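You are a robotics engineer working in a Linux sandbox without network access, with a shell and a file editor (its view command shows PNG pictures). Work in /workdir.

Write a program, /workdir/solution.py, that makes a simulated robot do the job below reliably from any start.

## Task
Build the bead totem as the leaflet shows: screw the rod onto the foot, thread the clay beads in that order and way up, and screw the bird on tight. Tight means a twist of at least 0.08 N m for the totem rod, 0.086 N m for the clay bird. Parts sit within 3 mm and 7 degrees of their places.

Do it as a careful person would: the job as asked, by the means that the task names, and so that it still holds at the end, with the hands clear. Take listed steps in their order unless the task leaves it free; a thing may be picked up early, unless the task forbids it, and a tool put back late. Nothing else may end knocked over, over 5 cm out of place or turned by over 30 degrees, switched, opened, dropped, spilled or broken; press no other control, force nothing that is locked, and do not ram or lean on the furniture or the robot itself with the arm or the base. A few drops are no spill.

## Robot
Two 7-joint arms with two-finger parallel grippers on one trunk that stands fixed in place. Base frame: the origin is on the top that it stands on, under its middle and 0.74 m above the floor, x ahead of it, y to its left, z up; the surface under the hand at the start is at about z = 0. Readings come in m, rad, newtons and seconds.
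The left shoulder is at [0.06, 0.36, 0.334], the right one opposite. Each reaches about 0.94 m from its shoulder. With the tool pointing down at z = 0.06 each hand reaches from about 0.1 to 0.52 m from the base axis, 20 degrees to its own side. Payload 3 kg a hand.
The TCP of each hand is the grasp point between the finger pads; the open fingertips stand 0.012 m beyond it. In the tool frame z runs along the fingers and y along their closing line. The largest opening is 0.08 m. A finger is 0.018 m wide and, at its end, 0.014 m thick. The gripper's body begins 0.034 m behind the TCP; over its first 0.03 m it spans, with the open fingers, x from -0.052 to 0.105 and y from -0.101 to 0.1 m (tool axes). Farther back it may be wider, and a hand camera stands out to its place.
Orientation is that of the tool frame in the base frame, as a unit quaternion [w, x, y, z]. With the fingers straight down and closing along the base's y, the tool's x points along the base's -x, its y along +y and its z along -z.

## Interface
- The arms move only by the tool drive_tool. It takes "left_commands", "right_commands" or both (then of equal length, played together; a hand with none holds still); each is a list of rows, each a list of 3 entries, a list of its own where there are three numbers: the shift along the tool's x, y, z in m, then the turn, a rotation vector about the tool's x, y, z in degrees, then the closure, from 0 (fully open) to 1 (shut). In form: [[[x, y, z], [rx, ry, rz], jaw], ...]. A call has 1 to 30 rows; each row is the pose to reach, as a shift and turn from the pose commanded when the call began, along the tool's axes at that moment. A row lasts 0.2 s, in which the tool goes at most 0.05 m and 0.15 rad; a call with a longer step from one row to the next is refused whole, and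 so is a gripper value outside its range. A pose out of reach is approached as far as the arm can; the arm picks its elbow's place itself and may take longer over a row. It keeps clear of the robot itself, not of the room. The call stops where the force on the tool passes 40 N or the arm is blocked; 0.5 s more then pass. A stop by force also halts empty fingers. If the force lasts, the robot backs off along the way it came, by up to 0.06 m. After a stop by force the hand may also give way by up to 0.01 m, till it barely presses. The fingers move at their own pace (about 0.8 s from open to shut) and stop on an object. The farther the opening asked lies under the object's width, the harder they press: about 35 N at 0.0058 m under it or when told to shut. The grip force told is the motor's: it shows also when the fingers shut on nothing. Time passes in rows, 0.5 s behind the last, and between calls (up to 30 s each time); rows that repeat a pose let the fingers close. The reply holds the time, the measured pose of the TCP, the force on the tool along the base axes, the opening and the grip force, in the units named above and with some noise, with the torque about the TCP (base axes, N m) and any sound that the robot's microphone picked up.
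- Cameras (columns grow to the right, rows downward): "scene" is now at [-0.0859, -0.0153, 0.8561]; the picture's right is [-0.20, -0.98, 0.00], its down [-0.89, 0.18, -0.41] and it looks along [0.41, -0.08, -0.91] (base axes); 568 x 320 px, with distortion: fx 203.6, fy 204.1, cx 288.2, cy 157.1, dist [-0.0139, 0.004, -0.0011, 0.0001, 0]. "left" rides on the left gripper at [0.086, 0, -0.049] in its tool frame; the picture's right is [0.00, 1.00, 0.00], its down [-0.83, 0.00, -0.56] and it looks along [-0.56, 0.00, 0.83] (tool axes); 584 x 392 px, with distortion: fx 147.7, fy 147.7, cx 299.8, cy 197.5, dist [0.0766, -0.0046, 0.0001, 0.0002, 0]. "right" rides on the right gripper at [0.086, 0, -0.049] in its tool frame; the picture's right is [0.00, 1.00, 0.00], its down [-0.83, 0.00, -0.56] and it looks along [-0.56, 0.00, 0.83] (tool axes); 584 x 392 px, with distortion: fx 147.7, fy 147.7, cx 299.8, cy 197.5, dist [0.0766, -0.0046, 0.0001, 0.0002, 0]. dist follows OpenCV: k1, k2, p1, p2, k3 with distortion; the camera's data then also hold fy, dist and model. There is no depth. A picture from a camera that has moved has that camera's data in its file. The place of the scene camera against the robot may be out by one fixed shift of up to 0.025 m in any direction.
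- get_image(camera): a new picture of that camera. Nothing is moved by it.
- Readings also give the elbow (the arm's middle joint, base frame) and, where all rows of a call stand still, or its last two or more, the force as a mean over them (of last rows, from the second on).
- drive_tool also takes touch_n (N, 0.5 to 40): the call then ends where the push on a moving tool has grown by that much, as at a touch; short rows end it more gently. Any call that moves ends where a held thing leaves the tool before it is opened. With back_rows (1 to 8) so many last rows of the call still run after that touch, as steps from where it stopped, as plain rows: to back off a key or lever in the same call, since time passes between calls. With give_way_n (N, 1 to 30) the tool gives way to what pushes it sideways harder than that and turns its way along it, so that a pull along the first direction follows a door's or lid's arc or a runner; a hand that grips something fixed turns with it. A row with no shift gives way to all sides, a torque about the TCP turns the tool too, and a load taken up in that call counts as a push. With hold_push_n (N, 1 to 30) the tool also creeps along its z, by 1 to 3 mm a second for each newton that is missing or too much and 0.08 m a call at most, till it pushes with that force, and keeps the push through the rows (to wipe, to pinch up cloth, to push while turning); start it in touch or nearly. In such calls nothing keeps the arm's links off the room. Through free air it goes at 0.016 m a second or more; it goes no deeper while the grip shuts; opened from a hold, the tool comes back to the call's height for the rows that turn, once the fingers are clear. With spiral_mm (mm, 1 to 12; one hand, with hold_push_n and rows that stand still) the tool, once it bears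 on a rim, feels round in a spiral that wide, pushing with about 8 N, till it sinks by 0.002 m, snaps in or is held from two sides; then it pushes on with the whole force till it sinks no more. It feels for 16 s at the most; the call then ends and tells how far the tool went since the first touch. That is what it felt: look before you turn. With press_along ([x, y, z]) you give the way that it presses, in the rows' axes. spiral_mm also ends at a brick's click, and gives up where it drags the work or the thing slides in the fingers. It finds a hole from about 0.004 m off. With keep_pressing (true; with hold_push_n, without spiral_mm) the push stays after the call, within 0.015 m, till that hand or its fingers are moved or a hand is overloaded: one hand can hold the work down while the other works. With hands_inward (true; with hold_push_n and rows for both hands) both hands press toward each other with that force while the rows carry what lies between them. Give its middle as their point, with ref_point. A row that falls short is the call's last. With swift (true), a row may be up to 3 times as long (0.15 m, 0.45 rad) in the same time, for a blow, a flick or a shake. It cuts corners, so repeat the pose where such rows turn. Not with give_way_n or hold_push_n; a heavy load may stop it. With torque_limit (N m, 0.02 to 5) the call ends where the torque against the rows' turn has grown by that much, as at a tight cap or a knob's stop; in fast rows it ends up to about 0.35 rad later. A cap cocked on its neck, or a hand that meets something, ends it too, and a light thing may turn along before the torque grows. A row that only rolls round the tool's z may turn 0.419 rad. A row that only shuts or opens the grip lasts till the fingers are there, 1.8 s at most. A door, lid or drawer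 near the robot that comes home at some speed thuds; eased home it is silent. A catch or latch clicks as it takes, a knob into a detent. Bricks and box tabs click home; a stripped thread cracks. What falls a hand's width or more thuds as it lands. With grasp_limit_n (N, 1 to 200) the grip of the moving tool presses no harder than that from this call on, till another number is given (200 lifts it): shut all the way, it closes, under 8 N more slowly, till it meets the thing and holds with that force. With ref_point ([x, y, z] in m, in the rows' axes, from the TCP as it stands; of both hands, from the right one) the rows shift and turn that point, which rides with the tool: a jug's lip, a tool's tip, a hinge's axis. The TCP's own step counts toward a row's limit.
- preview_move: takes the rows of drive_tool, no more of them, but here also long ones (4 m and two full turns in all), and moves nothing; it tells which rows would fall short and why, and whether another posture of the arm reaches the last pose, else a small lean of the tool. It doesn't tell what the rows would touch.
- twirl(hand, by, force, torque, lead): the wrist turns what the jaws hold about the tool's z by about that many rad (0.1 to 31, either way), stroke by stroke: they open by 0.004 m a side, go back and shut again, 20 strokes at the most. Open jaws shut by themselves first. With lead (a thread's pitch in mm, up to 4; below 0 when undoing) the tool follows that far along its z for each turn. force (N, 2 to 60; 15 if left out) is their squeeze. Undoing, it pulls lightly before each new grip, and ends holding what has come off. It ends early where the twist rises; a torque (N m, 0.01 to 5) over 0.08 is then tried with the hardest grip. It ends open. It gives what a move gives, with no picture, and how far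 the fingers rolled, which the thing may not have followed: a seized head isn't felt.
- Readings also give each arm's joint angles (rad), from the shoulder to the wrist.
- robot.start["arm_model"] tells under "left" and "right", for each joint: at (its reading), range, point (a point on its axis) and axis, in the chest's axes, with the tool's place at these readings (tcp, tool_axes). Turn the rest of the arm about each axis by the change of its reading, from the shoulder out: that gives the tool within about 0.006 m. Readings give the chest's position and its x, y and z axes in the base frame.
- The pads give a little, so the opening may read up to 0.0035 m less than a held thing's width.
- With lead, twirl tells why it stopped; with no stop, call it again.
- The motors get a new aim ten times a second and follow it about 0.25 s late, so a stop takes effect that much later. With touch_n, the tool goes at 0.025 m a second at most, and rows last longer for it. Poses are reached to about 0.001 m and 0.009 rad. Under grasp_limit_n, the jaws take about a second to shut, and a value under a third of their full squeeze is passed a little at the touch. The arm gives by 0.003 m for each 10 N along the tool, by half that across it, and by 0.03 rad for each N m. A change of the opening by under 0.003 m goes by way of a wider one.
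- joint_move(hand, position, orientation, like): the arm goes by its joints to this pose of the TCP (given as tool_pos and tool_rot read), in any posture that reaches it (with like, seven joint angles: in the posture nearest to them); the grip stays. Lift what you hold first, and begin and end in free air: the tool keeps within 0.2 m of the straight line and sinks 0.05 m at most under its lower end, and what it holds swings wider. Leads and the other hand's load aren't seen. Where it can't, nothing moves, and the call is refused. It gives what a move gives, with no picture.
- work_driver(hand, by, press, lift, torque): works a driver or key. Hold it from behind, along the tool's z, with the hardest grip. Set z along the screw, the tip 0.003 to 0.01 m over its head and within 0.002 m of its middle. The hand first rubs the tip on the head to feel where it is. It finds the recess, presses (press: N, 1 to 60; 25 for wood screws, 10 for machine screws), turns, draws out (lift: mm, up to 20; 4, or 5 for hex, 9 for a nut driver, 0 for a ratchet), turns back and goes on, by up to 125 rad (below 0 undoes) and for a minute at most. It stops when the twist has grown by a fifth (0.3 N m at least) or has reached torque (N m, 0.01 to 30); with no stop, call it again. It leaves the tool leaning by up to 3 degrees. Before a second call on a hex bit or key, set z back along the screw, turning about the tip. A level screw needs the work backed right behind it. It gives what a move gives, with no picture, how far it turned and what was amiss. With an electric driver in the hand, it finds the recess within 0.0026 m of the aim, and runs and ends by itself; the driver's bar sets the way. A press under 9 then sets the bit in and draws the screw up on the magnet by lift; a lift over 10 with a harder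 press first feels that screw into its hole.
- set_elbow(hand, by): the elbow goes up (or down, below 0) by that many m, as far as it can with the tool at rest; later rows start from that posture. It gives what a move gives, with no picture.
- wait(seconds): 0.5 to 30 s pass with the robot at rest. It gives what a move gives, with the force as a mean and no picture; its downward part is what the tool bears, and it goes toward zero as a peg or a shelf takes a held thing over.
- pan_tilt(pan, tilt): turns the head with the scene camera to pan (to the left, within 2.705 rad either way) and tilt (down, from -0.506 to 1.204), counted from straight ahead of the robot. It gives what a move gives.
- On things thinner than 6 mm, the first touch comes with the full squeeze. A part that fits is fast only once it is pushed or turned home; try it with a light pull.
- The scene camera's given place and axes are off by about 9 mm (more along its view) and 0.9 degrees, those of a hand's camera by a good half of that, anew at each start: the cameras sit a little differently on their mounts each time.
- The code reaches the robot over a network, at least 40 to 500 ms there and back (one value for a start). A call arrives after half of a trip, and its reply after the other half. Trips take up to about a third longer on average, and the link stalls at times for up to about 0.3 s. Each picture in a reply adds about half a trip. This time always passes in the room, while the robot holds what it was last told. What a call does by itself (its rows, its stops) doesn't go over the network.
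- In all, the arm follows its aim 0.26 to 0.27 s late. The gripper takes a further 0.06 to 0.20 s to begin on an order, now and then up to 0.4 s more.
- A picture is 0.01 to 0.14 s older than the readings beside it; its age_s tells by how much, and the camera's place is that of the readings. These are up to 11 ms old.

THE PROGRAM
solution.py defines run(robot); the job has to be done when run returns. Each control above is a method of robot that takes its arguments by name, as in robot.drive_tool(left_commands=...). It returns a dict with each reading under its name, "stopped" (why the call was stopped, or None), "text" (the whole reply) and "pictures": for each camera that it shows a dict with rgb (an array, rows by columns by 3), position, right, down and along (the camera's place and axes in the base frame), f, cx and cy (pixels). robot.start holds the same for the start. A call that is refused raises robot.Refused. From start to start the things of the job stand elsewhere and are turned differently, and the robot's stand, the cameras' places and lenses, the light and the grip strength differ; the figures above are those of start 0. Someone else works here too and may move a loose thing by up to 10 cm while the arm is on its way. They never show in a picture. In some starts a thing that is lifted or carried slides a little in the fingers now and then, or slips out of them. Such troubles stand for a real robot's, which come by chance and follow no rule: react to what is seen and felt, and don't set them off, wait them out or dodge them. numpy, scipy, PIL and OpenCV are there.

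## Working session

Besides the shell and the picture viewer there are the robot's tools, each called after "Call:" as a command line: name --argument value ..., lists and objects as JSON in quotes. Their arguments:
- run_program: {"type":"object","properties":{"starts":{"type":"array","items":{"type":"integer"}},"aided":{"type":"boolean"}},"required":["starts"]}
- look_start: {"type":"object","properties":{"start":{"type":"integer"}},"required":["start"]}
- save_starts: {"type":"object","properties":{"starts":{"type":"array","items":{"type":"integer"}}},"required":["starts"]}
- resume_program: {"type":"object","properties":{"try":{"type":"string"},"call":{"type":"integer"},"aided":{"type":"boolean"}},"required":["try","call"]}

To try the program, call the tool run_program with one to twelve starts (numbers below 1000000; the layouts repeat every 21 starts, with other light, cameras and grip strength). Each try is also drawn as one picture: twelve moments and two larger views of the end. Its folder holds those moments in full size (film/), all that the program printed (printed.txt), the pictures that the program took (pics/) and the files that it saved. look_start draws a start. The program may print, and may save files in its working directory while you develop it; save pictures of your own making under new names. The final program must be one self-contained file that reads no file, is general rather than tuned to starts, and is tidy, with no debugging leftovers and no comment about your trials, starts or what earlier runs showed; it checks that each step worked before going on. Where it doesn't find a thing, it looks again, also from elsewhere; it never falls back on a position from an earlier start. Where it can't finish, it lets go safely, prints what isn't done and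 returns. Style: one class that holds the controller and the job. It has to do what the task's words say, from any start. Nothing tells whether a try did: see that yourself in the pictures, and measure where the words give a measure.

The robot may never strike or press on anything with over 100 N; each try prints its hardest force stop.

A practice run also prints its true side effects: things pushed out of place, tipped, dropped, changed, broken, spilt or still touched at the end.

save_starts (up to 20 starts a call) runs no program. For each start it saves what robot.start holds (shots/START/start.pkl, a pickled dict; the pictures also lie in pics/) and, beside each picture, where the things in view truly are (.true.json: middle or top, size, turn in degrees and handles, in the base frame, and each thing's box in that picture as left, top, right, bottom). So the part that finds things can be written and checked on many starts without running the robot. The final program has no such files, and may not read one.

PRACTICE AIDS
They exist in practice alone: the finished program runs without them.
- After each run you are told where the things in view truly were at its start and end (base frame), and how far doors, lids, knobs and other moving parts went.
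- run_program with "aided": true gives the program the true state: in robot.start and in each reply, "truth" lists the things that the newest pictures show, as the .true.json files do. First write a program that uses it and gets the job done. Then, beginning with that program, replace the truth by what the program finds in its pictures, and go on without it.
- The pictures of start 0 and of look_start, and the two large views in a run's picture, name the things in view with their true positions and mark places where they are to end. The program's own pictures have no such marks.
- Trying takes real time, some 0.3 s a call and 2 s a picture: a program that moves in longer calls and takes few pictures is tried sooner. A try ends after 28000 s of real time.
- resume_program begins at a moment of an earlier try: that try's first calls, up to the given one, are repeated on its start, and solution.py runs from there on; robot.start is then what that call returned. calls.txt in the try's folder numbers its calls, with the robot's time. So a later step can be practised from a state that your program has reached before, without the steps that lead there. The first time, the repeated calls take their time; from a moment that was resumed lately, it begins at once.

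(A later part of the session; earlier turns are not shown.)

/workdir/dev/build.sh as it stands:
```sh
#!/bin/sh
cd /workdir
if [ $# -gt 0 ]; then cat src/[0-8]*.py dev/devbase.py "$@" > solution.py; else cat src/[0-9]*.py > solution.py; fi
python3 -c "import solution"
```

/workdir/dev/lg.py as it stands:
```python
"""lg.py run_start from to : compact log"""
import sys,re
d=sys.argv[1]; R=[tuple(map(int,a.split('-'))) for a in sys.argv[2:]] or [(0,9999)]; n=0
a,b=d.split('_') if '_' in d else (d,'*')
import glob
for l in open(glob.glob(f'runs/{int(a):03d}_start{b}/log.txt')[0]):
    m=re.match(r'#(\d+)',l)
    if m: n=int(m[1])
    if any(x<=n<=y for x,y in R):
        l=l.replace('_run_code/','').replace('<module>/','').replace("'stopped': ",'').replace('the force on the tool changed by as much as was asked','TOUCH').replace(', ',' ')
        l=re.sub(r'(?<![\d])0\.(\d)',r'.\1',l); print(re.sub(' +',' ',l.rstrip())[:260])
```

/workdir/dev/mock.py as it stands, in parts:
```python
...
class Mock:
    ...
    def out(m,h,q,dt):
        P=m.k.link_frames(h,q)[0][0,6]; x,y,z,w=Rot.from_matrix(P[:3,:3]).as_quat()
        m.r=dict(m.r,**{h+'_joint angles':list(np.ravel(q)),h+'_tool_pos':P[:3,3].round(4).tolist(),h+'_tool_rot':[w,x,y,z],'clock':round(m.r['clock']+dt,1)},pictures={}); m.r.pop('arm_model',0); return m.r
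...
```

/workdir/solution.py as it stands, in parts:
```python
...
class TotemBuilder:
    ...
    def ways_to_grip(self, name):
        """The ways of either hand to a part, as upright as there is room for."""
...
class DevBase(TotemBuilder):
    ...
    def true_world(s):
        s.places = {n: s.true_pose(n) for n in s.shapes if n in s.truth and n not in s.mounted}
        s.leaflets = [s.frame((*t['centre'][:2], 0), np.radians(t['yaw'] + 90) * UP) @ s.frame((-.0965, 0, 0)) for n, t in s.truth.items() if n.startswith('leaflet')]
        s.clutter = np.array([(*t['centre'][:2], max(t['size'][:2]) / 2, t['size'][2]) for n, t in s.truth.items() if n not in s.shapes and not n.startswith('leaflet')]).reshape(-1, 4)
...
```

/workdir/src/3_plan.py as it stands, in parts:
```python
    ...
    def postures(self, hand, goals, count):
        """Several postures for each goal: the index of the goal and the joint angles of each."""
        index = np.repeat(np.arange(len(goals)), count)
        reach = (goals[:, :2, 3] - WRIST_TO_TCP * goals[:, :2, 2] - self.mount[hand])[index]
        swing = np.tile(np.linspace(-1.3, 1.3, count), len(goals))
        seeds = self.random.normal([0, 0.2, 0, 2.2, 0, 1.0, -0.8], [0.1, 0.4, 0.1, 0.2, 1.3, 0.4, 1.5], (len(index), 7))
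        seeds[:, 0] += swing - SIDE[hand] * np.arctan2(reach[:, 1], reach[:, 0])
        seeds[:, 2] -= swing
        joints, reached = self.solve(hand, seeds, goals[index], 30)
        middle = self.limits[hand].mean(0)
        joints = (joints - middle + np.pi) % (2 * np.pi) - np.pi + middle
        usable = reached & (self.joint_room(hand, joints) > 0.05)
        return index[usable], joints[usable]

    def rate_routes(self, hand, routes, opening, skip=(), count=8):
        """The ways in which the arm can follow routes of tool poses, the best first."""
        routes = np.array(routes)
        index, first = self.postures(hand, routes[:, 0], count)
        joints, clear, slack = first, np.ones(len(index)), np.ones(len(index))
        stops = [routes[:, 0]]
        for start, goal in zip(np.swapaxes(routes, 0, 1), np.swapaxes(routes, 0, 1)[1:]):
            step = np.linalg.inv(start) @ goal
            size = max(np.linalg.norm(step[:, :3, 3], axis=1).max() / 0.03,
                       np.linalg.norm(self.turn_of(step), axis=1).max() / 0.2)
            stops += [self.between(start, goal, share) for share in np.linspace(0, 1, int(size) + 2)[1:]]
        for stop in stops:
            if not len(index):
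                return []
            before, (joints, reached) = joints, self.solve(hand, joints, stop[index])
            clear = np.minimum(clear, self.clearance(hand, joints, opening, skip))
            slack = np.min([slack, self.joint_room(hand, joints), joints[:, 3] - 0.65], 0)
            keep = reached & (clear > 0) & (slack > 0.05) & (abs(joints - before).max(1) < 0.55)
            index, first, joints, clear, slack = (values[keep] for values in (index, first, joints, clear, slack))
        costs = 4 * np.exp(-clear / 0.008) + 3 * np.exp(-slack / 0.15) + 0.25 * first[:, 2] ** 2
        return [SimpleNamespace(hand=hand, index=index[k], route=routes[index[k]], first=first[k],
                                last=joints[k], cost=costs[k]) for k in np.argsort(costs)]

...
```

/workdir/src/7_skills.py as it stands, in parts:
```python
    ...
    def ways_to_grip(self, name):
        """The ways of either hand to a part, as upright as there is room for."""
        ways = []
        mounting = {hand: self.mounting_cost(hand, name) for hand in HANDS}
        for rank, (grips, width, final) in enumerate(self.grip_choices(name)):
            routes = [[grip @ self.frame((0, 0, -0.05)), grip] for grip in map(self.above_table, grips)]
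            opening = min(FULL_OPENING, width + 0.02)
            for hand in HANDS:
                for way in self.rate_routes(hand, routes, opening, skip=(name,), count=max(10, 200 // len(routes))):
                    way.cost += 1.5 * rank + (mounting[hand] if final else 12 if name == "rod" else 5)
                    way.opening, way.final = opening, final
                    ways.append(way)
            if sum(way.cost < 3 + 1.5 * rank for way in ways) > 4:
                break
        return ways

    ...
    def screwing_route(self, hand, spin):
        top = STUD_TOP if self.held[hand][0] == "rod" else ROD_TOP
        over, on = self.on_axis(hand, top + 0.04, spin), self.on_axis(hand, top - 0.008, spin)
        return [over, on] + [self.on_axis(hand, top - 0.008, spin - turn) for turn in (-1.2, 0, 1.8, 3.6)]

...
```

```bash
cd /workdir; cat > /tmp/t.py <<'E'
import sys; sys.path.insert(0,'/workdir/dev')
from mock import *
import solution as S
os.chdir('/tmp')
for n in map(int,sys.argv[1:]):
    m=Mock(n); s=S.DevBase(m); s.true_world(); o=[]
    for h in S.HANDS: s.now=m.out(h,np.array(S.PARKED),0)
    for k in range(2):
        W=sorted(s.ways_to_grip('rod'),key=lambda w:w.cost)
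        print(n,len(W),[(w.hand[0],w.final,round(w.cost,1),w.last.round(2)) for w in W[:2]])
E
python3 /tmp/t.py 0 6 7; sed -n 40,60p /tmp/mock/log.txt | cut -c1-150
```

```text
0 1198 [('r', True, np.float64(4.5), array([ 0.7 , -1.39, -1.3 ,  2.99, -1.27,  1.43, -0.24])), ('r', True, np.float64(5.9), array([-1.3 , -1.41,  1.3 ,  2.98,  1.28,  1.45, -3.11]))]
0 1185 [('r', True, np.float64(4.1), array([ 0.7 , -1.41, -1.3 ,  2.99, -1.28,  1.45, -1.41])), ('r', True, np.float64(5.6), array([-1.3 , -1.41,  1.3 ,  2.99,  1.28,  1.45, -0.76]))]
6 28 [('l', True, np.float64(2.4), array([ 0.76,  1.33,  1.28,  0.95, -1.2 ,  1.49, -1.88])), ('l', True, np.float64(2.4), array([ 0.76,  1.31,  1.25,  0.95, -1.17,  1.47,  1.26]))]
6 56 [('l', True, np.float64(2.6), array([ 0.79,  1.25,  1.12,  0.96, -1.04,  1.42, -1.91])), ('l', True, np.float64(2.6), array([ 0.79,  1.24,  1.12,  0.96, -1.04,  1.42,  1.63]))]
7 109 [('l', True, np.float64(2.2), array([ 1.11,  1.06,  0.28,  0.83, -0.26,  1.28, -0.25])), ('l', True, np.float64(2.2), array([ 1.1 ,  1.06,  0.29,  0.83, -0.26,  1.28, -1.82]))]
7 128 [('l', True, np.float64(2.1), array([ 1.1 ,  1.06,  0.28,  0.83, -0.26,  1.28,  1.32])), ('l', True, np.float64(2.1), array([ 1.11,  1.06,  0.28,  0.83, -0.25,  1.28, -1.04]))]
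   in hand [-0.0434 -0.1243  0.0515] tilt 0
#56 69.2 set_down/move l [0.3996, -0.3293, 0.1729] F [0.3, -0.4, 0.5] o 0.055 0.0 
#57 71.7 set_down/move l [0.3996, -0.3293, 0.1619] F [0.3, -0.4, 0.5] o 0.055 0.0 
#58 72.8 set_down/set_jaw l [0.3996, -0.3293, 0.1619] F [0.3, -0.4, 0.5] o 0.08 0.0 
#59 74.3 set_down/move l [0.3996, -0.3293, 0.2149] F [0.3, -0.4, 0.5] o 0.08 0.0 
#60 77.3 park/travel l [0.3955, -0.3558, 0.2021] F [0.3, -0.4, 0.5] o 0.08 0.0 
#61 80.3 travel l [0.7251, 0.1722, 0.4212] F [0.3, -0.4, 0.5] o 0.08 0.0 
#62 83.3 travel l [0.4654, 0.7172, 0.504] F [0.3, -0.4, 0.5] o 0.08 0.0 
#63 86.3 travel l [0.7139, 0.2811, 0.4675] F [0.3, -0.4, 0.5] o 0.08 0.0 
#64 89.3 travel l [0.5478, -0.2276, 0.3232] F [0.3, -0.4, 0.5] o 0.08 0.0 
#65 92.3 travel l [0.4, -0.33, 0.215] F [0.3, -0.4, 0.5] o 0.08 0.0 
SETBACK rod was moved
#67 92.3  l [0.4, -0.33, 0.215] F [0.3, -0.4, 0.5] o 0.08 0.0 
#70 93.4 set_jaw l [0.4, -0.33, 0.215] F [0.3, -0.4, 0.5] o 0.08 0.0 
#71 94.9 move l [0.4, -0.33, 0.255] F [0.3, -0.4, 0.5] o 0.08 0.0 
#72 97.9 travel l [0.7093, 0.1888, 0.4395] F [0.3, -0.4, 0.5] o 0.08 0.0 
#73 100.9 travel l [0.4654, 0.7172, 0.504] F [0.3, -0.4, 0.5] o 0.08 0.0 
#74 103.9 travel r [0.4774, -0.7849, 0.4813] F [0.4, -0.4, 0.8] o 0.08 0.0 
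#75 106.9 travel r [0.4427, -0.5223, 0.6738] F [0.4, -0.4, 0.8] o 0.08 0.0 
#76 109.9  r [0.4487, -0.3217, 0.4941] F [0.4, -0.4, 0.8] o 0.08 0.0 
#77 112.9  r [0.32, -0.44, 0.227] F [0.4, -0.4, 0.8] o 0.08 0.0 
```

```bash
cd /workdir; sed -i 's/self.joint_room(hand, joints) > 0.05)/self.joint_room(hand, joints) > 0.025)/; s/(slack > 0.05)/(slack > 0.025)/; s/joints\[:, 3\] - 0.65/joints[:, 3] - 0.67/' src/3_plan.py; sed -i 's/(-1.2, 0, 1.8, 3.6)/(-1.2, 0, 1.7, 3.3)/; s/count=max(10, 200 \/\/ len(routes))/count=max(10, 400 \/\/ len(routes))/' src/7_skills.py; dev/build.sh dev/e6.py; python3 /tmp/t.py 0 1 2
```

```text
0 199 [('r', True, np.float64(4.4), array([ 0.67, -1.3 , -1.27,  2.99, -1.23,  1.35, -1.05])), ('r', True, np.float64(4.4), array([ 0.64, -1.23, -1.24,  3.  , -1.2 ,  1.28, -1.46]))]
0 484 [('r', True, np.float64(4.5), array([ 0.62, -1.18, -1.21,  3.  , -1.16,  1.23, -1.87])), ('r', True, np.float64(4.5), array([ 0.61, -1.16, -1.21,  3.  , -1.15,  1.21, -2.67]))]
1 199 [('r', True, np.float64(4.4), array([ 0.67, -1.3 , -1.27,  2.99, -1.23,  1.35, -1.05])), ('r', True, np.float64(4.4), array([ 0.64, -1.23, -1.24,  3.  , -1.2 ,  1.28, -1.46]))]
1 484 [('r', True, np.float64(4.5), array([ 0.62, -1.18, -1.21,  3.  , -1.16,  1.23, -1.87])), ('r', True, np.float64(4.5), array([ 0.61, -1.16, -1.21,  3.  , -1.15,  1.21, -2.67]))]
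2 199 [('r', True, np.float64(4.4), array([ 0.67, -1.3 , -1.27,  2.99, -1.23,  1.35, -1.05])), ('r', True, np.float64(4.4), array([ 0.64, -1.23, -1.24,  3.  , -1.2 ,  1.28, -1.46]))]
2 484 [('r', True, np.float64(4.5), array([ 0.62, -1.18, -1.21,  3.  , -1.16,  1.23, -1.87])), ('r', True, np.float64(4.5), array([ 0.61, -1.16, -1.21,  3.  , -1.15,  1.21, -2.67]))]
```

Call:
run_program --starts '[21,22,23,25,26,27,28,30,33,39,36,41]' --aided true

```text
start 21: the program ran to its end; ended at 457 s after 263 calls; force stops 0; side effects: totem block is still touched; picture: runs/018_start21/film.png
truly, at the start (base frame, m): clay drum bead middle [0.269, -0.339, 0.01], turned 97.0 degrees; clay ball bead middle [0.191, 0.116, 0.015], turned 81.0 degrees; clay flower bead middle [0.148, -0.237, 0.008], turned 179.0 degrees; clay bowl bead middle [0.112, -0.041, 0.011], turned 98.0 degrees; clay barrel bead middle [0.408, -0.116, 0.009], turned -161.0 degrees; clay block bead middle [0.507, -0.358, 0.01], turned -150.0 degrees; clay wheel bead middle [0.435, -0.201, 0.008], turned 75.0 degrees; clay cone bead middle [0.325, -0.546, 0.012], turned -18.0 degrees; totem rod middle [0.32, -0.44, 0.107], turned 180.0 degrees; clay bird middle [0.399, 0.064, 0.023], turned 11.0 degrees; leaflet middle [0.592, -0.079, 0.133], turned -89.0 degrees; totem foot middle [0.28, -0.15, 0.022], turned -90.0 degrees
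truly, at the end (base frame, m): clay drum bead middle [0.279, -0.149, 0.058], turned -56.0 degrees; clay ball bead middle [0.279, -0.149, 0.083], turned -112.0 degrees; clay flower bead middle [0.279, -0.15, 0.106], turned -45.0 degrees; clay bowl bead middle [0.279, -0.15, 0.125], turned 135.0 degrees; clay barrel bead middle [0.28, -0.149, 0.144], turned 33.0 degrees; clay block bead middle [0.279, -0.148, 0.219], turned -90.0 degrees; clay wheel bead middle [0.435, -0.201, 0.008], turned 75.0 degrees; clay cone bead middle [0.325, -0.546, 0.012], turned -18.0 degrees; totem rod middle [0.279, -0.149, 0.128], turned -81.0 degrees; clay bird middle [0.399, 0.064, 0.023], turned 11.0 degrees; totem foot middle [0.279, -0.149, 0.022], turned -91.0 degrees; leaflet middle [0.592, -0.079, 0.133], turned -89.0 degrees; thumb nut middle [0.288, 0.235, 0.008], turned -180.0 degrees
263 the block sticks on the rod [0.279, -0.148, 0.219] 0

start 22: the program ran to its end; ended at 386 s after 191 calls; force stops 0; side effects: totem flower is still touched; picture: runs/018_start22/film.png
truly, at the start (base frame, m): clay drum bead middle [0.348, -0.319, 0.01], turned -1.0 degrees; clay ball bead middle [0.393, -0.237, 0.015], turned -110.0 degrees; clay flower bead middle [0.217, -0.387, 0.008], turned -33.0 degrees; clay bowl bead middle [0.299, 0.087, 0.011], turned 5.0 degrees; clay barrel bead middle [0.132, 0.004, 0.009], turned -107.0 degrees; clay block bead middle [0.081, -0.176, 0.01], turned -4.0 degrees; clay wheel bead middle [0.133, 0.114, 0.008], turned 125.0 degrees; clay cone bead middle [0.422, -0.077, 0.012], turned 129.0 degrees; totem rod middle [0.32, -0.44, 0.107], turned 180.0 degrees; clay bird middle [0.427, 0.104, 0.023], turned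 -22.0 degrees; leaflet middle [0.599, -0.203, 0.133], turned -88.0 degrees; totem foot middle [0.28, -0.15, 0.022], turned -90.0 degrees
truly, at the end (base frame, m): clay drum bead middle [0.278, -0.143, 0.058], turned -168.0 degrees; clay ball bead middle [0.278, -0.143, 0.083], turned 157.0 degrees; clay flower bead middle [0.278, -0.143, 0.218], turned 180.0 degrees; clay bowl bead middle [0.299, 0.087, 0.011], turned 5.0 degrees; clay barrel bead middle [0.132, 0.004, 0.009], turned -107.0 degrees; clay block bead middle [0.081, -0.176, 0.01], turned -4.0 degrees; clay wheel bead middle [0.133, 0.114, 0.008], turned 125.0 degrees; clay cone bead middle [0.422, -0.077, 0.012], turned 129.0 degrees; totem rod middle [0.278, -0.142, 0.128], turned -90.0 degrees; clay bird middle [0.427, 0.104, 0.023], turned -22.0 degrees; totem foot middle [0.278, -0.142, 0.022], turned -101.0 degrees; leaflet middle [0.599, -0.203, 0.133], turned -88.0 degrees; thumb nut middle [0.288, 0.235, 0.008], turned -180.0 degrees; thumb nut middle [0.225, 0.245, 0.008], turned -180.0 degrees
131 ball slipped out [0.392, -0.239, 0.015] 0
190 the flower sticks on the rod [0.278, -0.143, 0.218] 0

start 23: the program ran to its end; ended at 434 s after 209 calls; force stops 0; side effects: totem bowl is still touched; picture: runs/018_start23/film.png
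truly, at the start (base frame, m): clay drum bead middle [0.443, -0.219, 0.01], turned 175.0 degrees; clay ball bead middle [0.275, -0.037, 0.015], turned -107.0 degrees; clay flower bead middle [0.323, -0.353, 0.008], turned -125.0 degrees; clay bowl bead middle [0.295, 0.115, 0.011], turned 17.0 degrees; clay barrel bead middle [0.401, -0.116, 0.009], turned 4.0 degrees; clay block bead middle [0.195, -0.344, 0.01], turned 146.0 degrees; clay wheel bead middle [0.406, -0.015, 0.008], turned -1.0 degrees; clay cone bead middle [0.465, -0.315, 0.012], turned -8.0 degrees; totem rod middle [0.32, -0.44, 0.107], turned 180.0 degrees; clay bird middle [0.247, 0.031, 0.023], turned -163.0 degrees; leaflet middle [0.605, -0.07, 0.133], turned -90.0 degrees; totem foot middle [0.28, -0.15, 0.022], turned -90.0 degrees; thumb nut middle [0.288, 0.235, 0.008], turned -180.0 degrees; wick bridge middle [0.35, 0.285, 0.006], turned -86.0 degrees; thumb nut middle [0.225, 0.245, 0.008], turned -180.0 degrees
truly, at the end (base frame, m): clay drum bead middle [0.28, -0.15, 0.058], turned -120.0 degrees; clay ball bead middle [0.28, -0.151, 0.083], turned 45.0 degrees; clay flower bead middle [0.279, -0.15, 0.106], turned 45.0 degrees; clay bowl bead middle [0.281, -0.149, 0.22], turned -135.0 degrees; clay barrel bead middle [0.401, -0.116, 0.009], turned 4.0 degrees; clay block bead middle [0.195, -0.344, 0.01], turned 146.0 degrees; clay wheel bead middle [0.406, -0.015, 0.008], turned -1.0 degrees; clay cone bead middle [0.465, -0.315, 0.012], turned -8.0 degrees; totem rod middle [0.28, -0.15, 0.128], turned -80.0 degrees; clay bird middle [0.247, 0.031, 0.023], turned -163.0 degrees; totem foot middle [0.28, -0.15, 0.022], turned -90.0 degrees; leaflet middle [0.605, -0.07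, 0.133], turned -90.0 degrees; thumb nut middle [0.288, 0.235, 0.008], turned -180.0 degrees
208 the bowl sticks on the rod [0.281, -0.149, 0.22] 0

start 25: the program ran to its end; ended at 285 s after 141 calls; force stops 0; side effects: none; picture: runs/018_start25/film.png
truly, at the start (base frame, m): clay drum bead middle [0.4, -0.424, 0.01], turned 81.0 degrees; clay ball bead middle [0.242, -0.32, 0.015], turned 179.0 degrees; clay flower bead middle [0.277, 0.057, 0.008], turned -115.0 degrees; clay bowl bead middle [0.271, 0.147, 0.011], turned -82.0 degrees; clay barrel bead middle [0.173, -0.263, 0.009], turned -7.0 degrees; clay block bead middle [0.323, -0.33, 0.01], turned -63.0 degrees; clay wheel bead middle [0.107, 0.134, 0.008], turned 44.0 degrees; clay cone bead middle [0.39, -0.27, 0.012], turned 33.0 degrees; totem rod middle [0.32, -0.44, 0.107], turned 180.0 degrees; clay bird middle [0.379, 0.057, 0.023], turned 168.0 degrees; leaflet middle [0.58, -0.126, 0.133], turned -92.0 degrees; totem foot middle [0.28, -0.15, 0.022], turned -90.0 degrees
truly, at the end (base frame, m): clay drum bead middle [0.279, -0.149, 0.058], turned -172.0 degrees; clay ball bead middle [0.285, -0.369, 0.015], turned -91.0 degrees; clay flower bead middle [0.277, 0.057, 0.008], turned -115.0 degrees; clay bowl bead middle [0.271, 0.147, 0.011], turned -82.0 degrees; clay barrel bead middle [0.173, -0.263, 0.009], turned -7.0 degrees; clay block bead middle [0.323, -0.33, 0.01], turned -63.0 degrees; clay wheel bead middle [0.107, 0.134, 0.008], turned 44.0 degrees; clay cone bead middle [0.403, -0.363, 0.012], turned 31.0 degrees; totem rod middle [0.279, -0.149, 0.128], turned -74.0 degrees; clay bird middle [0.379, 0.057, 0.023], turned 168.0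 degrees; totem foot middle [0.279, -0.149, 0.022], turned -94.0 degrees; leaflet middle [0.58, -0.126, 0.133], turned -92.0 degrees
141 ball slipped out [0.285, -0.369, 0.015] 180

start 26: the program ran to its end; ended at 841 s after 402 calls; force stops 0; side effects: none; picture: runs/018_start26/film.png
truly, at the start (base frame, m): clay drum bead middle [0.301, -0.434, 0.01], turned -67.0 degrees; clay ball bead middle [0.22, 0.121, 0.015], turned -34.0 degrees; clay flower bead middle [0.343, -0.203, 0.008], turned 8.0 degrees; clay bowl bead middle [0.135, 0.125, 0.011], turned 11.0 degrees; clay barrel bead middle [0.208, -0.215, 0.009], turned -23.0 degrees; clay block bead middle [0.114, -0.04, 0.01], turned 125.0 degrees; clay wheel bead middle [0.328, 0.079, 0.008], turned 65.0 degrees; clay cone bead middle [0.396, -0.333, 0.012], turned 126.0 degrees; totem rod middle [0.32, -0.34, 0.107], turned 180.0 degrees; clay bird middle [0.339, 0.189, 0.023], turned 172.0 degrees; leaflet middle [0.552, -0.16, 0.133], turned -94.0 degrees; totem foot middle [0.28, -0.05, 0.022], turned -90.0 degrees
truly, at the end (base frame, m): clay drum bead middle [0.28, -0.05, 0.058], turned -130.0 degrees; clay ball bead middle [0.281, -0.05, 0.083], turned -112.0 degrees; clay flower bead middle [0.279, -0.05, 0.106], turned 135.0 degrees; clay bowl bead middle [0.279, -0.05, 0.125], turned -102.0 degrees; clay barrel bead middle [0.28, -0.05, 0.144], turned 33.0 degrees; clay block bead middle [0.28, -0.05, 0.163], turned -79.0 degrees; clay wheel bead middle [0.28, -0.049, 0.181], turned 130.0 degrees; clay cone bead middle [0.28, -0.049, 0.201], turned 113.0 degrees; totem rod middle [0.28, -0.05, 0.128], turned -103.0 degrees; clay bird middle [0.28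, -0.051, 0.236], turned 113.0 degrees
done 841.1

start 27: the program ran to its end; ended at 567 s after 309 calls; force stops 0; side effects: totem block is still touched; picture: runs/018_start27/film.png
truly, at the start (base frame, m): clay drum bead middle [0.286, 0.037, 0.01], turned 170.0 degrees; clay ball bead middle [0.09, -0.097, 0.015], turned 90.0 degrees; clay flower bead middle [0.115, -0.226, 0.008], turned -126.0 degrees; clay bowl bead middle [0.19, 0.102, 0.011], turned 160.0 degrees; clay barrel bead middle [0.213, 0.007, 0.009], turned -157.0 degrees; clay block bead middle [0.341, -0.108, 0.01], turned 13.0 degrees; clay wheel bead middle [0.352, 0.142, 0.008], turned 29.0 degrees; clay cone bead middle [0.249, -0.222, 0.012], turned 41.0 degrees; totem rod middle [0.27, -0.39, 0.107], turned 180.0 degrees; clay bird middle [0.103, 0.048, 0.023], turned -50.0 degrees; leaflet middle [0.533, -0.139, 0.133], turned -93.0 degrees
truly, at the end (base frame, m): clay drum bead middle [0.231, -0.1, 0.058], turned -155.0 degrees; clay ball bead middle [0.23, -0.099, 0.083], turned 23.0 degrees; clay flower bead middle [0.23, -0.1, 0.106], turned -135.0 degrees; clay bowl bead middle [0.23, -0.1, 0.125], turned -57.0 degrees; clay barrel bead middle [0.23, -0.1, 0.144], turned -145.0 degrees; clay block bead middle [0.231, -0.1, 0.219], turned 135.0 degrees; clay wheel bead middle [0.352, 0.142, 0.008], turned 29.0 degrees; clay cone bead middle [0.249, -0.222, 0.012], turned 41.0 degrees; totem rod middle [0.23, -0.1, 0.128], turned -23.0 degrees; clay bird middle [0.103, 0.048, 0.023], turned -50.0 degrees; totem foot middle [0.23, -0.1, 0.022], turned -90.0 degrees; leaflet middle [0.533, -0.139, 0.133], turned -93.0 degrees; thumb nut middle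 [0.238, 0.285, 0.008], turned -180.0 degrees
220 bowl was moved [0.153, 0.037, 0.011] 0
308 the block sticks on the rod [0.231, -0.1, 0.219] 0

start 28: the program ran to its end; ended at 689 s after 393 calls; force stops 0; side effects: none; picture: runs/018_start28/film.png
truly, at the start (base frame, m): clay drum bead middle [0.289, -0.482, 0.01], turned -109.0 degrees; clay ball bead middle [0.101, -0.064, 0.015], turned -149.0 degrees; clay flower bead middle [0.42, -0.075, 0.008], turned 31.0 degrees; clay bowl bead middle [0.385, 0.188, 0.011], turned 119.0 degrees; clay barrel bead middle [0.405, -0.261, 0.009], turned -97.0 degrees; clay block bead middle [0.341, -0.249, 0.01], turned 77.0 degrees; clay wheel bead middle [0.278, 0.169, 0.008], turned -99.0 degrees; clay cone bead middle [0.209, -0.238, 0.012], turned 130.0 degrees; totem rod middle [0.32, -0.39, 0.107], turned 180.0 degrees; clay bird middle [0.272, 0.028, 0.023], turned -117.0 degrees; leaflet middle [0.59, -0.139, 0.133], turned -90.0 degrees; totem foot middle [0.28, -0.1, 0.022], turned -90.0 degrees
truly, at the end (base frame, m): clay drum bead middle [0.279, -0.1, 0.058], turned 54.0 degrees; clay ball bead middle [0.28, -0.1, 0.083], turned 136.0 degrees; clay flower bead middle [0.279, -0.1, 0.106], turned 89.0 degrees; clay bowl bead middle [0.279, -0.1, 0.125], turned 81.0 degrees; clay barrel bead middle [0.279, -0.1, 0.144], turned -53.0 degrees; clay block bead middle [0.28, -0.1, 0.163], turned 89.0 degrees; clay wheel bead middle [0.279, -0.1, 0.181], turned -172.0 degrees; clay cone bead middle [0.279, -0.1, 0.201], turned 157.0 degrees; totem rod middle [0.279, -0.1, 0.128], turned -92.0 degrees; clay bird middle [0.279, -0.099, 0.236], turned -90.0 degrees
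done 688.6

start 30: the program ran to its end; ended at 730 s after 414 calls; force stops 0; side effects: none; picture: runs/018_start30/film.png
truly, at the start (base frame, m): clay drum bead middle [0.347, -0.222, 0.01], turned 174.0 degrees; clay ball bead middle [0.287, 0.052, 0.015], turned -28.0 degrees; clay flower bead middle [0.167, 0.054, 0.008], turned -94.0 degrees; clay bowl bead middle [0.318, 0.155, 0.011], turned -91.0 degrees; clay barrel bead middle [0.351, 0.006, 0.009], turned 94.0 degrees; clay block bead middle [0.253, -0.251, 0.01], turned 98.0 degrees; clay wheel bead middle [0.142, -0.122, 0.008], turned 54.0 degrees; clay cone bead middle [0.396, -0.323, 0.012], turned 6.0 degrees; totem rod middle [0.32, -0.39, 0.107], turned 180.0 degrees; clay bird middle [0.424, -0.152, 0.023], turned -79.0 degrees; leaflet middle [0.579, -0.03, 0.133], turned -84.0 degrees; totem foot middle [0.28, -0.1, 0.022], turned -90.0 degrees
truly, at the end (base frame, m): clay drum bead middle [0.28, -0.1, 0.058], turned -148.0 degrees; clay ball bead middle [0.28, -0.1, 0.083], turned -68.0 degrees; clay flower bead middle [0.28, -0.1, 0.106], turned 179.0 degrees; clay bowl bead middle [0.28, -0.101, 0.125], turned -103.0 degrees; clay wheel bead middle [0.28, -0.1, 0.181], turned -55.0 degrees; clay cone bead middle [0.28, -0.1, 0.201], turned 23.0 degrees; totem rod middle [0.28, -0.1, 0.128], turned -81.0 degrees; clay bird middle [0.28, -0.101, 0.236], turned 124.0 degrees
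217 barrel was moved [0.419, -0.045, 0.009] 0
done 730.0

start 33: the program ran to its end; ended at 356 s after 166 calls; force stops 0; side effects: totem ball is still touched; picture: runs/018_start33/film.png
truly, at the start (base frame, m): clay drum bead middle [0.369, -0.398, 0.01], turned -6.0 degrees; clay ball bead middle [0.338, -0.067, 0.015], turned -96.0 degrees; clay flower bead middle [0.061, -0.196, 0.008], turned 27.0 degrees; clay bowl bead middle [0.127, 0.117, 0.011], turned 159.0 degrees; clay barrel bead middle [0.301, 0.075, 0.009], turned -109.0 degrees; clay block bead middle [0.156, -0.228, 0.01], turned 71.0 degrees; clay wheel bead middle [0.295, 0.211, 0.008], turned 130.0 degrees; clay cone bead middle [0.303, -0.261, 0.012], turned 11.0 degrees; totem rod middle [0.27, -0.39, 0.107], turned 180.0 degrees; clay bird middle [0.162, 0.023, 0.023], turned -6.0 degrees; leaflet middle [0.532, -0.031, 0.133], turned -96.0 degrees; totem foot middle [0.23, -0.1, 0.022], turned -90.0 degrees
truly, at the end (base frame, m): clay drum bead middle [0.23, -0.101, 0.058], turned 169.0 degrees; clay ball bead middle [0.231, -0.1, 0.224], turned 90.0 degrees; clay flower bead middle [0.061, -0.196, 0.008], turned 27.0 degrees; clay bowl bead middle [0.127, 0.117, 0.011], turned 159.0 degrees; clay barrel bead middle [0.301, 0.075, 0.009], turned -109.0 degrees; clay block bead middle [0.156, -0.228, 0.01], turned 71.0 degrees; clay wheel bead middle [0.295, 0.211, 0.008], turned 130.0 degrees; clay cone bead middle [0.303, -0.261, 0.012], turned 11.0 degrees; totem rod middle [0.23, -0.1, 0.128], turned -21.0 degrees; clay bird middle [0.162, 0.023, 0.023], turned -6.0 degrees; totem foot middle [0.23, -0.1, 0.022], turned -90.0 degrees; leaflet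 middle [0.532, -0.031, 0.133], turned -96.0 degrees; thumb nut middle [0.238, 0.285, 0.008], turned -180.0 degrees
165 the ball sticks on the rod [0.231, -0.1, 0.224] 1

start 39: the program ran to its end; ended at 703 s after 405 calls; force stops 0; side effects: none; picture: runs/018_start39/film.png
truly, at the start (base frame, m): clay drum bead middle [0.436, -0.509, 0.01], turned -100.0 degrees; clay ball bead middle [0.246, 0.083, 0.015], turned -23.0 degrees; clay flower bead middle [0.301, -0.324, 0.008], turned -66.0 degrees; clay bowl bead middle [0.328, 0.066, 0.011], turned -46.0 degrees; clay barrel bead middle [0.24, 0.002, 0.009], turned -97.0 degrees; clay block bead middle [0.41, -0.059, 0.01], turned -21.0 degrees; clay wheel bead middle [0.106, -0.034, 0.008], turned 98.0 degrees; clay cone bead middle [0.413, -0.189, 0.012], turned 39.0 degrees; totem rod middle [0.32, -0.44, 0.107], turned 180.0 degrees; clay bird middle [0.465, 0.138, 0.023], turned -110.0 degrees; leaflet middle [0.572, -0.193, 0.133], turned -92.0 degrees; totem foot middle [0.28, -0.15, 0.022], turned -90.0 degrees
truly, at the end (base frame, m): clay drum bead middle [0.28, -0.151, 0.058], turned -57.0 degrees; clay ball bead middle [0.279, -0.15, 0.083], turned -90.0 degrees; clay flower bead middle [0.279, -0.15, 0.106], turned 90.0 degrees; clay bowl bead middle [0.28, -0.15, 0.125], turned 79.0 degrees; clay barrel bead middle [0.28, -0.15, 0.144], turned 78.0 degrees; clay block bead middle [0.28, -0.151, 0.163], turned 44.0 degrees; clay wheel bead middle [0.28, -0.15, 0.181], turned 114.0 degrees; clay cone bead middle [0.28, -0.15, 0.201], turned -22.0 degrees; clay bird middle [0.28, -0.151, 0.236], turned 67.0 degrees; leaflet middle [0.589, 0.47, 0.133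], turned -90.0 degrees
224 the fingers did not close on the barrel [0.159, 0.049, 0.009] 0
done 702.8

start 36: the program ran to its end; ended at 742 s after 416 calls; force stops 0; side effects: none; picture: runs/018_start36/film.png
truly, at the start (base frame, m): clay drum bead middle [0.46, -0.455, 0.01], turned 28.0 degrees; clay ball bead middle [0.401, 0.026, 0.015], turned -58.0 degrees; clay flower bead middle [0.366, -0.488, 0.008], turned 25.0 degrees; clay bowl bead middle [0.283, 0.046, 0.011], turned 20.0 degrees; clay barrel bead middle [0.189, 0.07, 0.009], turned -17.0 degrees; clay block bead middle [0.268, -0.291, 0.01], turned -50.0 degrees; clay wheel bead middle [0.067, -0.081, 0.008], turned 108.0 degrees; clay cone bead middle [0.159, -0.234, 0.012], turned -53.0 degrees; totem rod middle [0.32, -0.39, 0.107], turned 180.0 degrees; clay bird middle [0.365, 0.137, 0.023], turned -160.0 degrees; leaflet middle [0.562, -0.035, 0.133], turned -89.0 degrees; totem foot middle [0.28, -0.1, 0.022], turned -90.0 degrees
truly, at the end (base frame, m): clay drum bead middle [0.28, -0.1, 0.058], turned 123.0 degrees; clay ball bead middle [0.28, -0.1, 0.083], turned 20.0 degrees; clay flower bead middle [0.28, -0.1, 0.106], turned 178.0 degrees; clay bowl bead middle [0.279, -0.1, 0.125], turned 52.0 degrees; clay block bead middle [0.28, -0.1, 0.163], turned 134.0 degrees; clay wheel bead middle [0.28, -0.1, 0.181], turned 44.0 degrees; clay cone bead middle [0.28, -0.1, 0.201], turned -68.0 degrees; totem rod middle [0.28, -0.1, 0.128], turned -81.0 degrees; clay bird middle [0.28, -0.101, 0.236], turned 90.0 degrees
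102 drum slipped out [0.458, -0.453, 0.01] 0
272 block slipped out [0.269, -0.291, 0.01] 0
done 741.5

start 41: the program ran to its end; ended at 282 s after 133 calls; force stops 0; side effects: totem drum is still touched; picture: runs/018_start41/film.png
truly, at the start (base frame, m): clay drum bead middle [0.202, -0.29, 0.01], turned -2.0 degrees; clay ball bead middle [0.116, 0.086, 0.015], turned -27.0 degrees; clay flower bead middle [0.174, -0.19, 0.008], turned 125.0 degrees; clay bowl bead middle [0.367, 0.268, 0.011], turned -57.0 degrees; clay barrel bead middle [0.414, 0.058, 0.009], turned -50.0 degrees; clay block bead middle [0.22, 0.073, 0.01], turned 127.0 degrees; clay wheel bead middle [0.22, 0.184, 0.008], turned -72.0 degrees; clay cone bead middle [0.157, -0.052, 0.012], turned 45.0 degrees; totem rod middle [0.32, -0.34, 0.107], turned 180.0 degrees; clay bird middle [0.388, 0.134, 0.023], turned 42.0 degrees; leaflet middle [0.577, -0.011, 0.133], turned -91.0 degrees; totem foot middle [0.28, -0.05, 0.022], turned -90.0 degrees
truly, at the end (base frame, m): clay drum bead middle [0.281, -0.05, 0.219], turned 67.0 degrees; clay ball bead middle [0.116, 0.086, 0.015], turned -27.0 degrees; clay flower bead middle [0.174, -0.19, 0.008], turned 125.0 degrees; clay bowl bead middle [0.367, 0.268, 0.011], turned -57.0 degrees; clay barrel bead middle [0.414, 0.058, 0.009], turned -50.0 degrees; clay block bead middle [0.22, 0.073, 0.01], turned 127.0 degrees; clay wheel bead middle [0.22, 0.184, 0.008], turned -72.0 degrees; clay cone bead middle [0.157, -0.052, 0.012], turned 45.0 degrees; totem rod middle [0.28, -0.05, 0.128], turned -103.0 degrees; clay bird middle [0.388, 0.134, 0.023], turned 42.0 degrees; totem foot middle [0.28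, -0.05, 0.022], turned -90.0 degrees; leaflet middle [0.577, -0.011, 0.133], turned -91.0 degrees; thumb nut middle [0.288, 0.335, 0.008], turned -180.0 degrees
102 drum was moved [0.217, -0.369, 0.01] 0
132 the drum sticks on the rod [0.281, -0.05, 0.219] 0
```

```bash
cd /workdir; L() { python3 dev/lg.py $@ | sed "s/stopped in row//; s/([a-z]* hand): the torque grew by the amount asked/TQ/" | cut -c1-170; }; L 18_25 128-140; echo; L 18_22 126-130; echo; L 18_36 97-101 267-271; echo; L 18_21 259-261; L 18_23 204-206;  L 18_33 161-163; L 18_41 128-130
```

```text
#128 268.7 travel l [.2419 -.3202 .068] F [-.7 .0 .4] o .0799 .0
 T cone [.398 -.328 .012] 31.0 0
 T cone [.403 -.363 .012] 31.0 0
#130 270.4 pick/move l [.2432 -.3192 .057] F [.14 .01 -.32] o .0599 .0
#131 273.2 pick/move l [.2415 -.319 .019] F [-.04 -.31 -.29] o .0599 .1
#132 274.6 pick/settle/move l [.2409 -.3204 .0187] F [.15 -.01 .1] o .0599 .1
#133 276.0 pick/settle/move l [.242 -.3209 .0179] F [-.06 .13 .07] o .0599 .0
#135 278.3 pick/set_jaw l [.243 -.3211 .0181] F [-.05 -.05 -.11] o .0394 17.9
 T ball [.243 -.321 .015] 179.0 0
#137 281.1 pick/move l [.2401 -.3213 .0674] F [-.25 -.1 .35] o .005 .1 {' 7 (left hand): the held thing left the tool'}
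 T ball [.285 -.369 .015] -91.0 180
 in hand [-.0008 .0653 .0496] tilt 180
SETBACK ball slipped out
#139 284.3 l [.2401 -.3213 .0673] F [.08 .04 .03] o .0002 12.4

#127 270.2 pick/move r [.3929 -.2372 .0676] F [-.37 -.38 1.12] o .0158 .1 {' 7 (right hand): the held thing left the tool'}
 T ball [.392 -.239 .015] -110.0 0
 in hand [.0004 .0021 .0494] tilt 0
SETBACK ball slipped out
#129 273.4 r [.3929 -.2373 .0675] F [.02 -.05 .07] o .0 14.3

#98 189.3 pick/move r [.4604 -.4549 .0638] F [-.12 .15 -.34] o .031 .1 {' 8 (right hand): the held thing left the tool'}
 T drum [.458 -.453 .01] 28.0 0
 in hand [.0011 .0026 .0502] tilt 0
SETBACK drum slipped out
#100 192.0 r [.4604 -.4549 .0637] F [.04 .17 -.04] o .0001 5.8
#268 467.2 pick/move l [.269 -.2901 .0652] F [-.4 .31 .62] o .0079 .1 {' 8 (left hand): the held thing left the tool'}
 T block [.269 -.291 .01] -50.0 0
 in hand [-.0012 .0008 .0514] tilt 0
SETBACK block slipped out
#270 469.9 l [.269 -.29 .0651] F [.11 -.03 .17] o .0 .0

#259 452.6 thread/put_over/move r [.2787 -.1477 .2295] F [-.24 -.09 -.54] o .032 17.5
 T block [.279 -.148 .226] -90.0 0
rests at [ .2787 -.1485 .2154]
#260 453.8 thread/move r [.2788 -.1483 .223] F [-1.1 .6 -.6] o .032 17.2 {' 4 (right hand): TOUCH'}
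 T block [.279 -.148 .219] -90.0 0
SETBACK the block sticks on the rod
#261 456.4 r [.2789 -.1482 .2231] F [-.12 -.21 -.18] o .032 18.0
#204 428.9 thread/put_over/move r [.2816 -.1502 .2332] F [.27 .07 -.76] o .0475 20.6
 T bowl [.281 -.149 .225] -135.0 0
rests at [ .2814 -.1499 .2148]
#205 430.4 thread/move r [.2814 -.1501 .2278] F [-.9 .0 1.5] o .0475 20.9 {' 3 (right hand): TOUCH'}
 T bowl [.281 -.149 .22] -135.0 0
SETBACK the bowl sticks on the rod
#206 433.2 r [.2813 -.1502 .2277] F [-.18 -.24 .42] o .0475 20.6
#161 351.4 thread/put_over/move l [.2317 -.0999 .2319] F [-.27 .12 -.67] o .0391 18.0
 T ball [.232 -.1 .229] 90.0 0
rests at [ .2317 -.0997 .2146]
#162 352.8 thread/move l [.2307 -.1004 .2261] F [-.6 .3 .1] o .0391 17.9 {' 3 (left hand): TOUCH'}
 T ball [.231 -.1 .224] 90.0 1
SETBACK the ball sticks on the rod
#163 355.5 l [.2307 -.1003 .2262] F [-1.12 .22 -.69] o .0391 18.1
#128 277.0 thread/put_over/move l [.2813 -.0493 .2301] F [.13 -.32 -.84] o .0535 18.0
 T drum [.281 -.05 .225] 67.0 0
rests at [ .2813 -.0495 .2146]
#129 278.5 thread/move l [.2807 -.0499 .2242] F [-2.2 .2 -2.3] o .0535 17.8 {' 4 (left hand): TOUCH'}
 T drum [.281 -.05 .219] 67.0 0
SETBACK the drum sticks on the rod
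#130 281.4 l [.2808 -.05 .2245] F [-2.1 1.08 -1.84] o .0535 17.3
```

```bash
cd /workdir; grep "T foot" -B2 runs/018_start22/log.txt | grep -v "T rod\|^--" | sed "s/stopped in row//; s/([a-z]* hand): the torque grew by the amount asked/TQ/" | cut -c1-150 | tail -22; for s in runs/018*; do echo $(basename $s | cut -c10-) $(grep "tighten" $s/log.txt | awk '{printf "%s%.0f ", substr($2,1,1), $3}') "|" $(grep "rests at" $s/log.txt | tr -d ']' | awk '{printf "%.0f ", $NF*1000}'); done; grep -h "in hand" runs/018*/log.txt | tr -d '[]' | awk '{if ($3*$3+$5*$5>0.002^2 && $3*$3+$5*$5<.02^2) printf "%s %s %s t%s; ", $3,$4,$5,$7}'
```

```text
#63 111.5 screw/twist/roll r [0.2794, -0.1504, 0.2017] F [0.3, -1.1, 0.5] o 0.0079 43.1 
        T foot [0.279, -0.15, 0.022] -90.0 0
#65 119.1 screw/twist/roll r [0.2789, -0.1504, 0.2014] F [-2.3, 1.1, -0.4] o 0.0076 42.8 
        T foot [0.278, -0.15, 0.022] -92.0 0
#67 126.5 screw/twist/roll r [0.2785, -0.1499, 0.2007] F [-1.1, 1.7, -0.4] o 0.0075 42.8 
        T foot [0.279, -0.148, 0.022] -94.0 0
#69 134.0 screw/twist/roll r [0.2784, -0.1468, 0.2004] F [1.4, -0.9, -0.1] o 0.0076 42.8 
        T foot [0.277, -0.148, 0.022] -93.0 0
#71 141.5 screw/twist/roll r [0.2778, -0.147, 0.2004] F [-0.7, 2.2, -0.1] o 0.0075 42.5 
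        T foot [0.279, -0.144, 0.022] -99.0 0
#72 144.8 screw/roll r [0.2773, -0.1469, 0.2] F [0.5, 0.7, 0.5] o 0.0197 0.1 
        T foot [0.279, -0.144, 0.022] -98.0 0
#73 149.3 screw/twist/roll r [0.2779, -0.1423, 0.1998] F [2.8, 0.6, -0.2] o 0.0076 43.0 
        T foot [0.277, -0.145, 0.022] -97.0 0
#75 156.9 screw/twist/roll r [0.2772, -0.1433, 0.1981] F [1.6, 0.5, -0.3] o 0.008 43.2 
        T foot [0.278, -0.142, 0.022] -101.0 0
21 T6 | 38 214 215 215 215 216 215
22 T5 | 38 215 215 215
23 T5 | 38 214 215 215 215
25 T9 T1 | 38 217
26 T12 T19 T18 T17 T19 F23 T13 F23 T18 T2 | 38 215 214 216 215 214 216 215 215 217
27 T10 F23 F23 T9 F22 F23 F23 F23 | 39 215 215 217 215 214 215
28 T7 F23 T2 | 38 214 216 214 215 215 215 215 215 217
30 T9 T1 T16 T2 | 38 215 215 215 215 214 215 215 215 217
33 F23 F23 F23 F23 F23 F23 F23 F23 | 38 214 215
36 T7 T17 T2 | 39 215 215 214 214 215 216 216 216 217
39 T7 F23 T13 T2 | 38 216 216 216 215 214 215 215 215 217
41 T9 T2 | 38 215
0.0037 -0.0003 0.0043 t0; 0.0038 -0.0004 0.0042 t1; 0.0001 0.0001 0.0061 t0; -0.0003 -0.0005 0.0065 t0; 0.0091 0.0006 0.0057 t15; 0.009 0.0008 0.0051 t15; -0.001 0.0007 0.0072 t1; -0.0006 -0. 0.0064 t1; 
```

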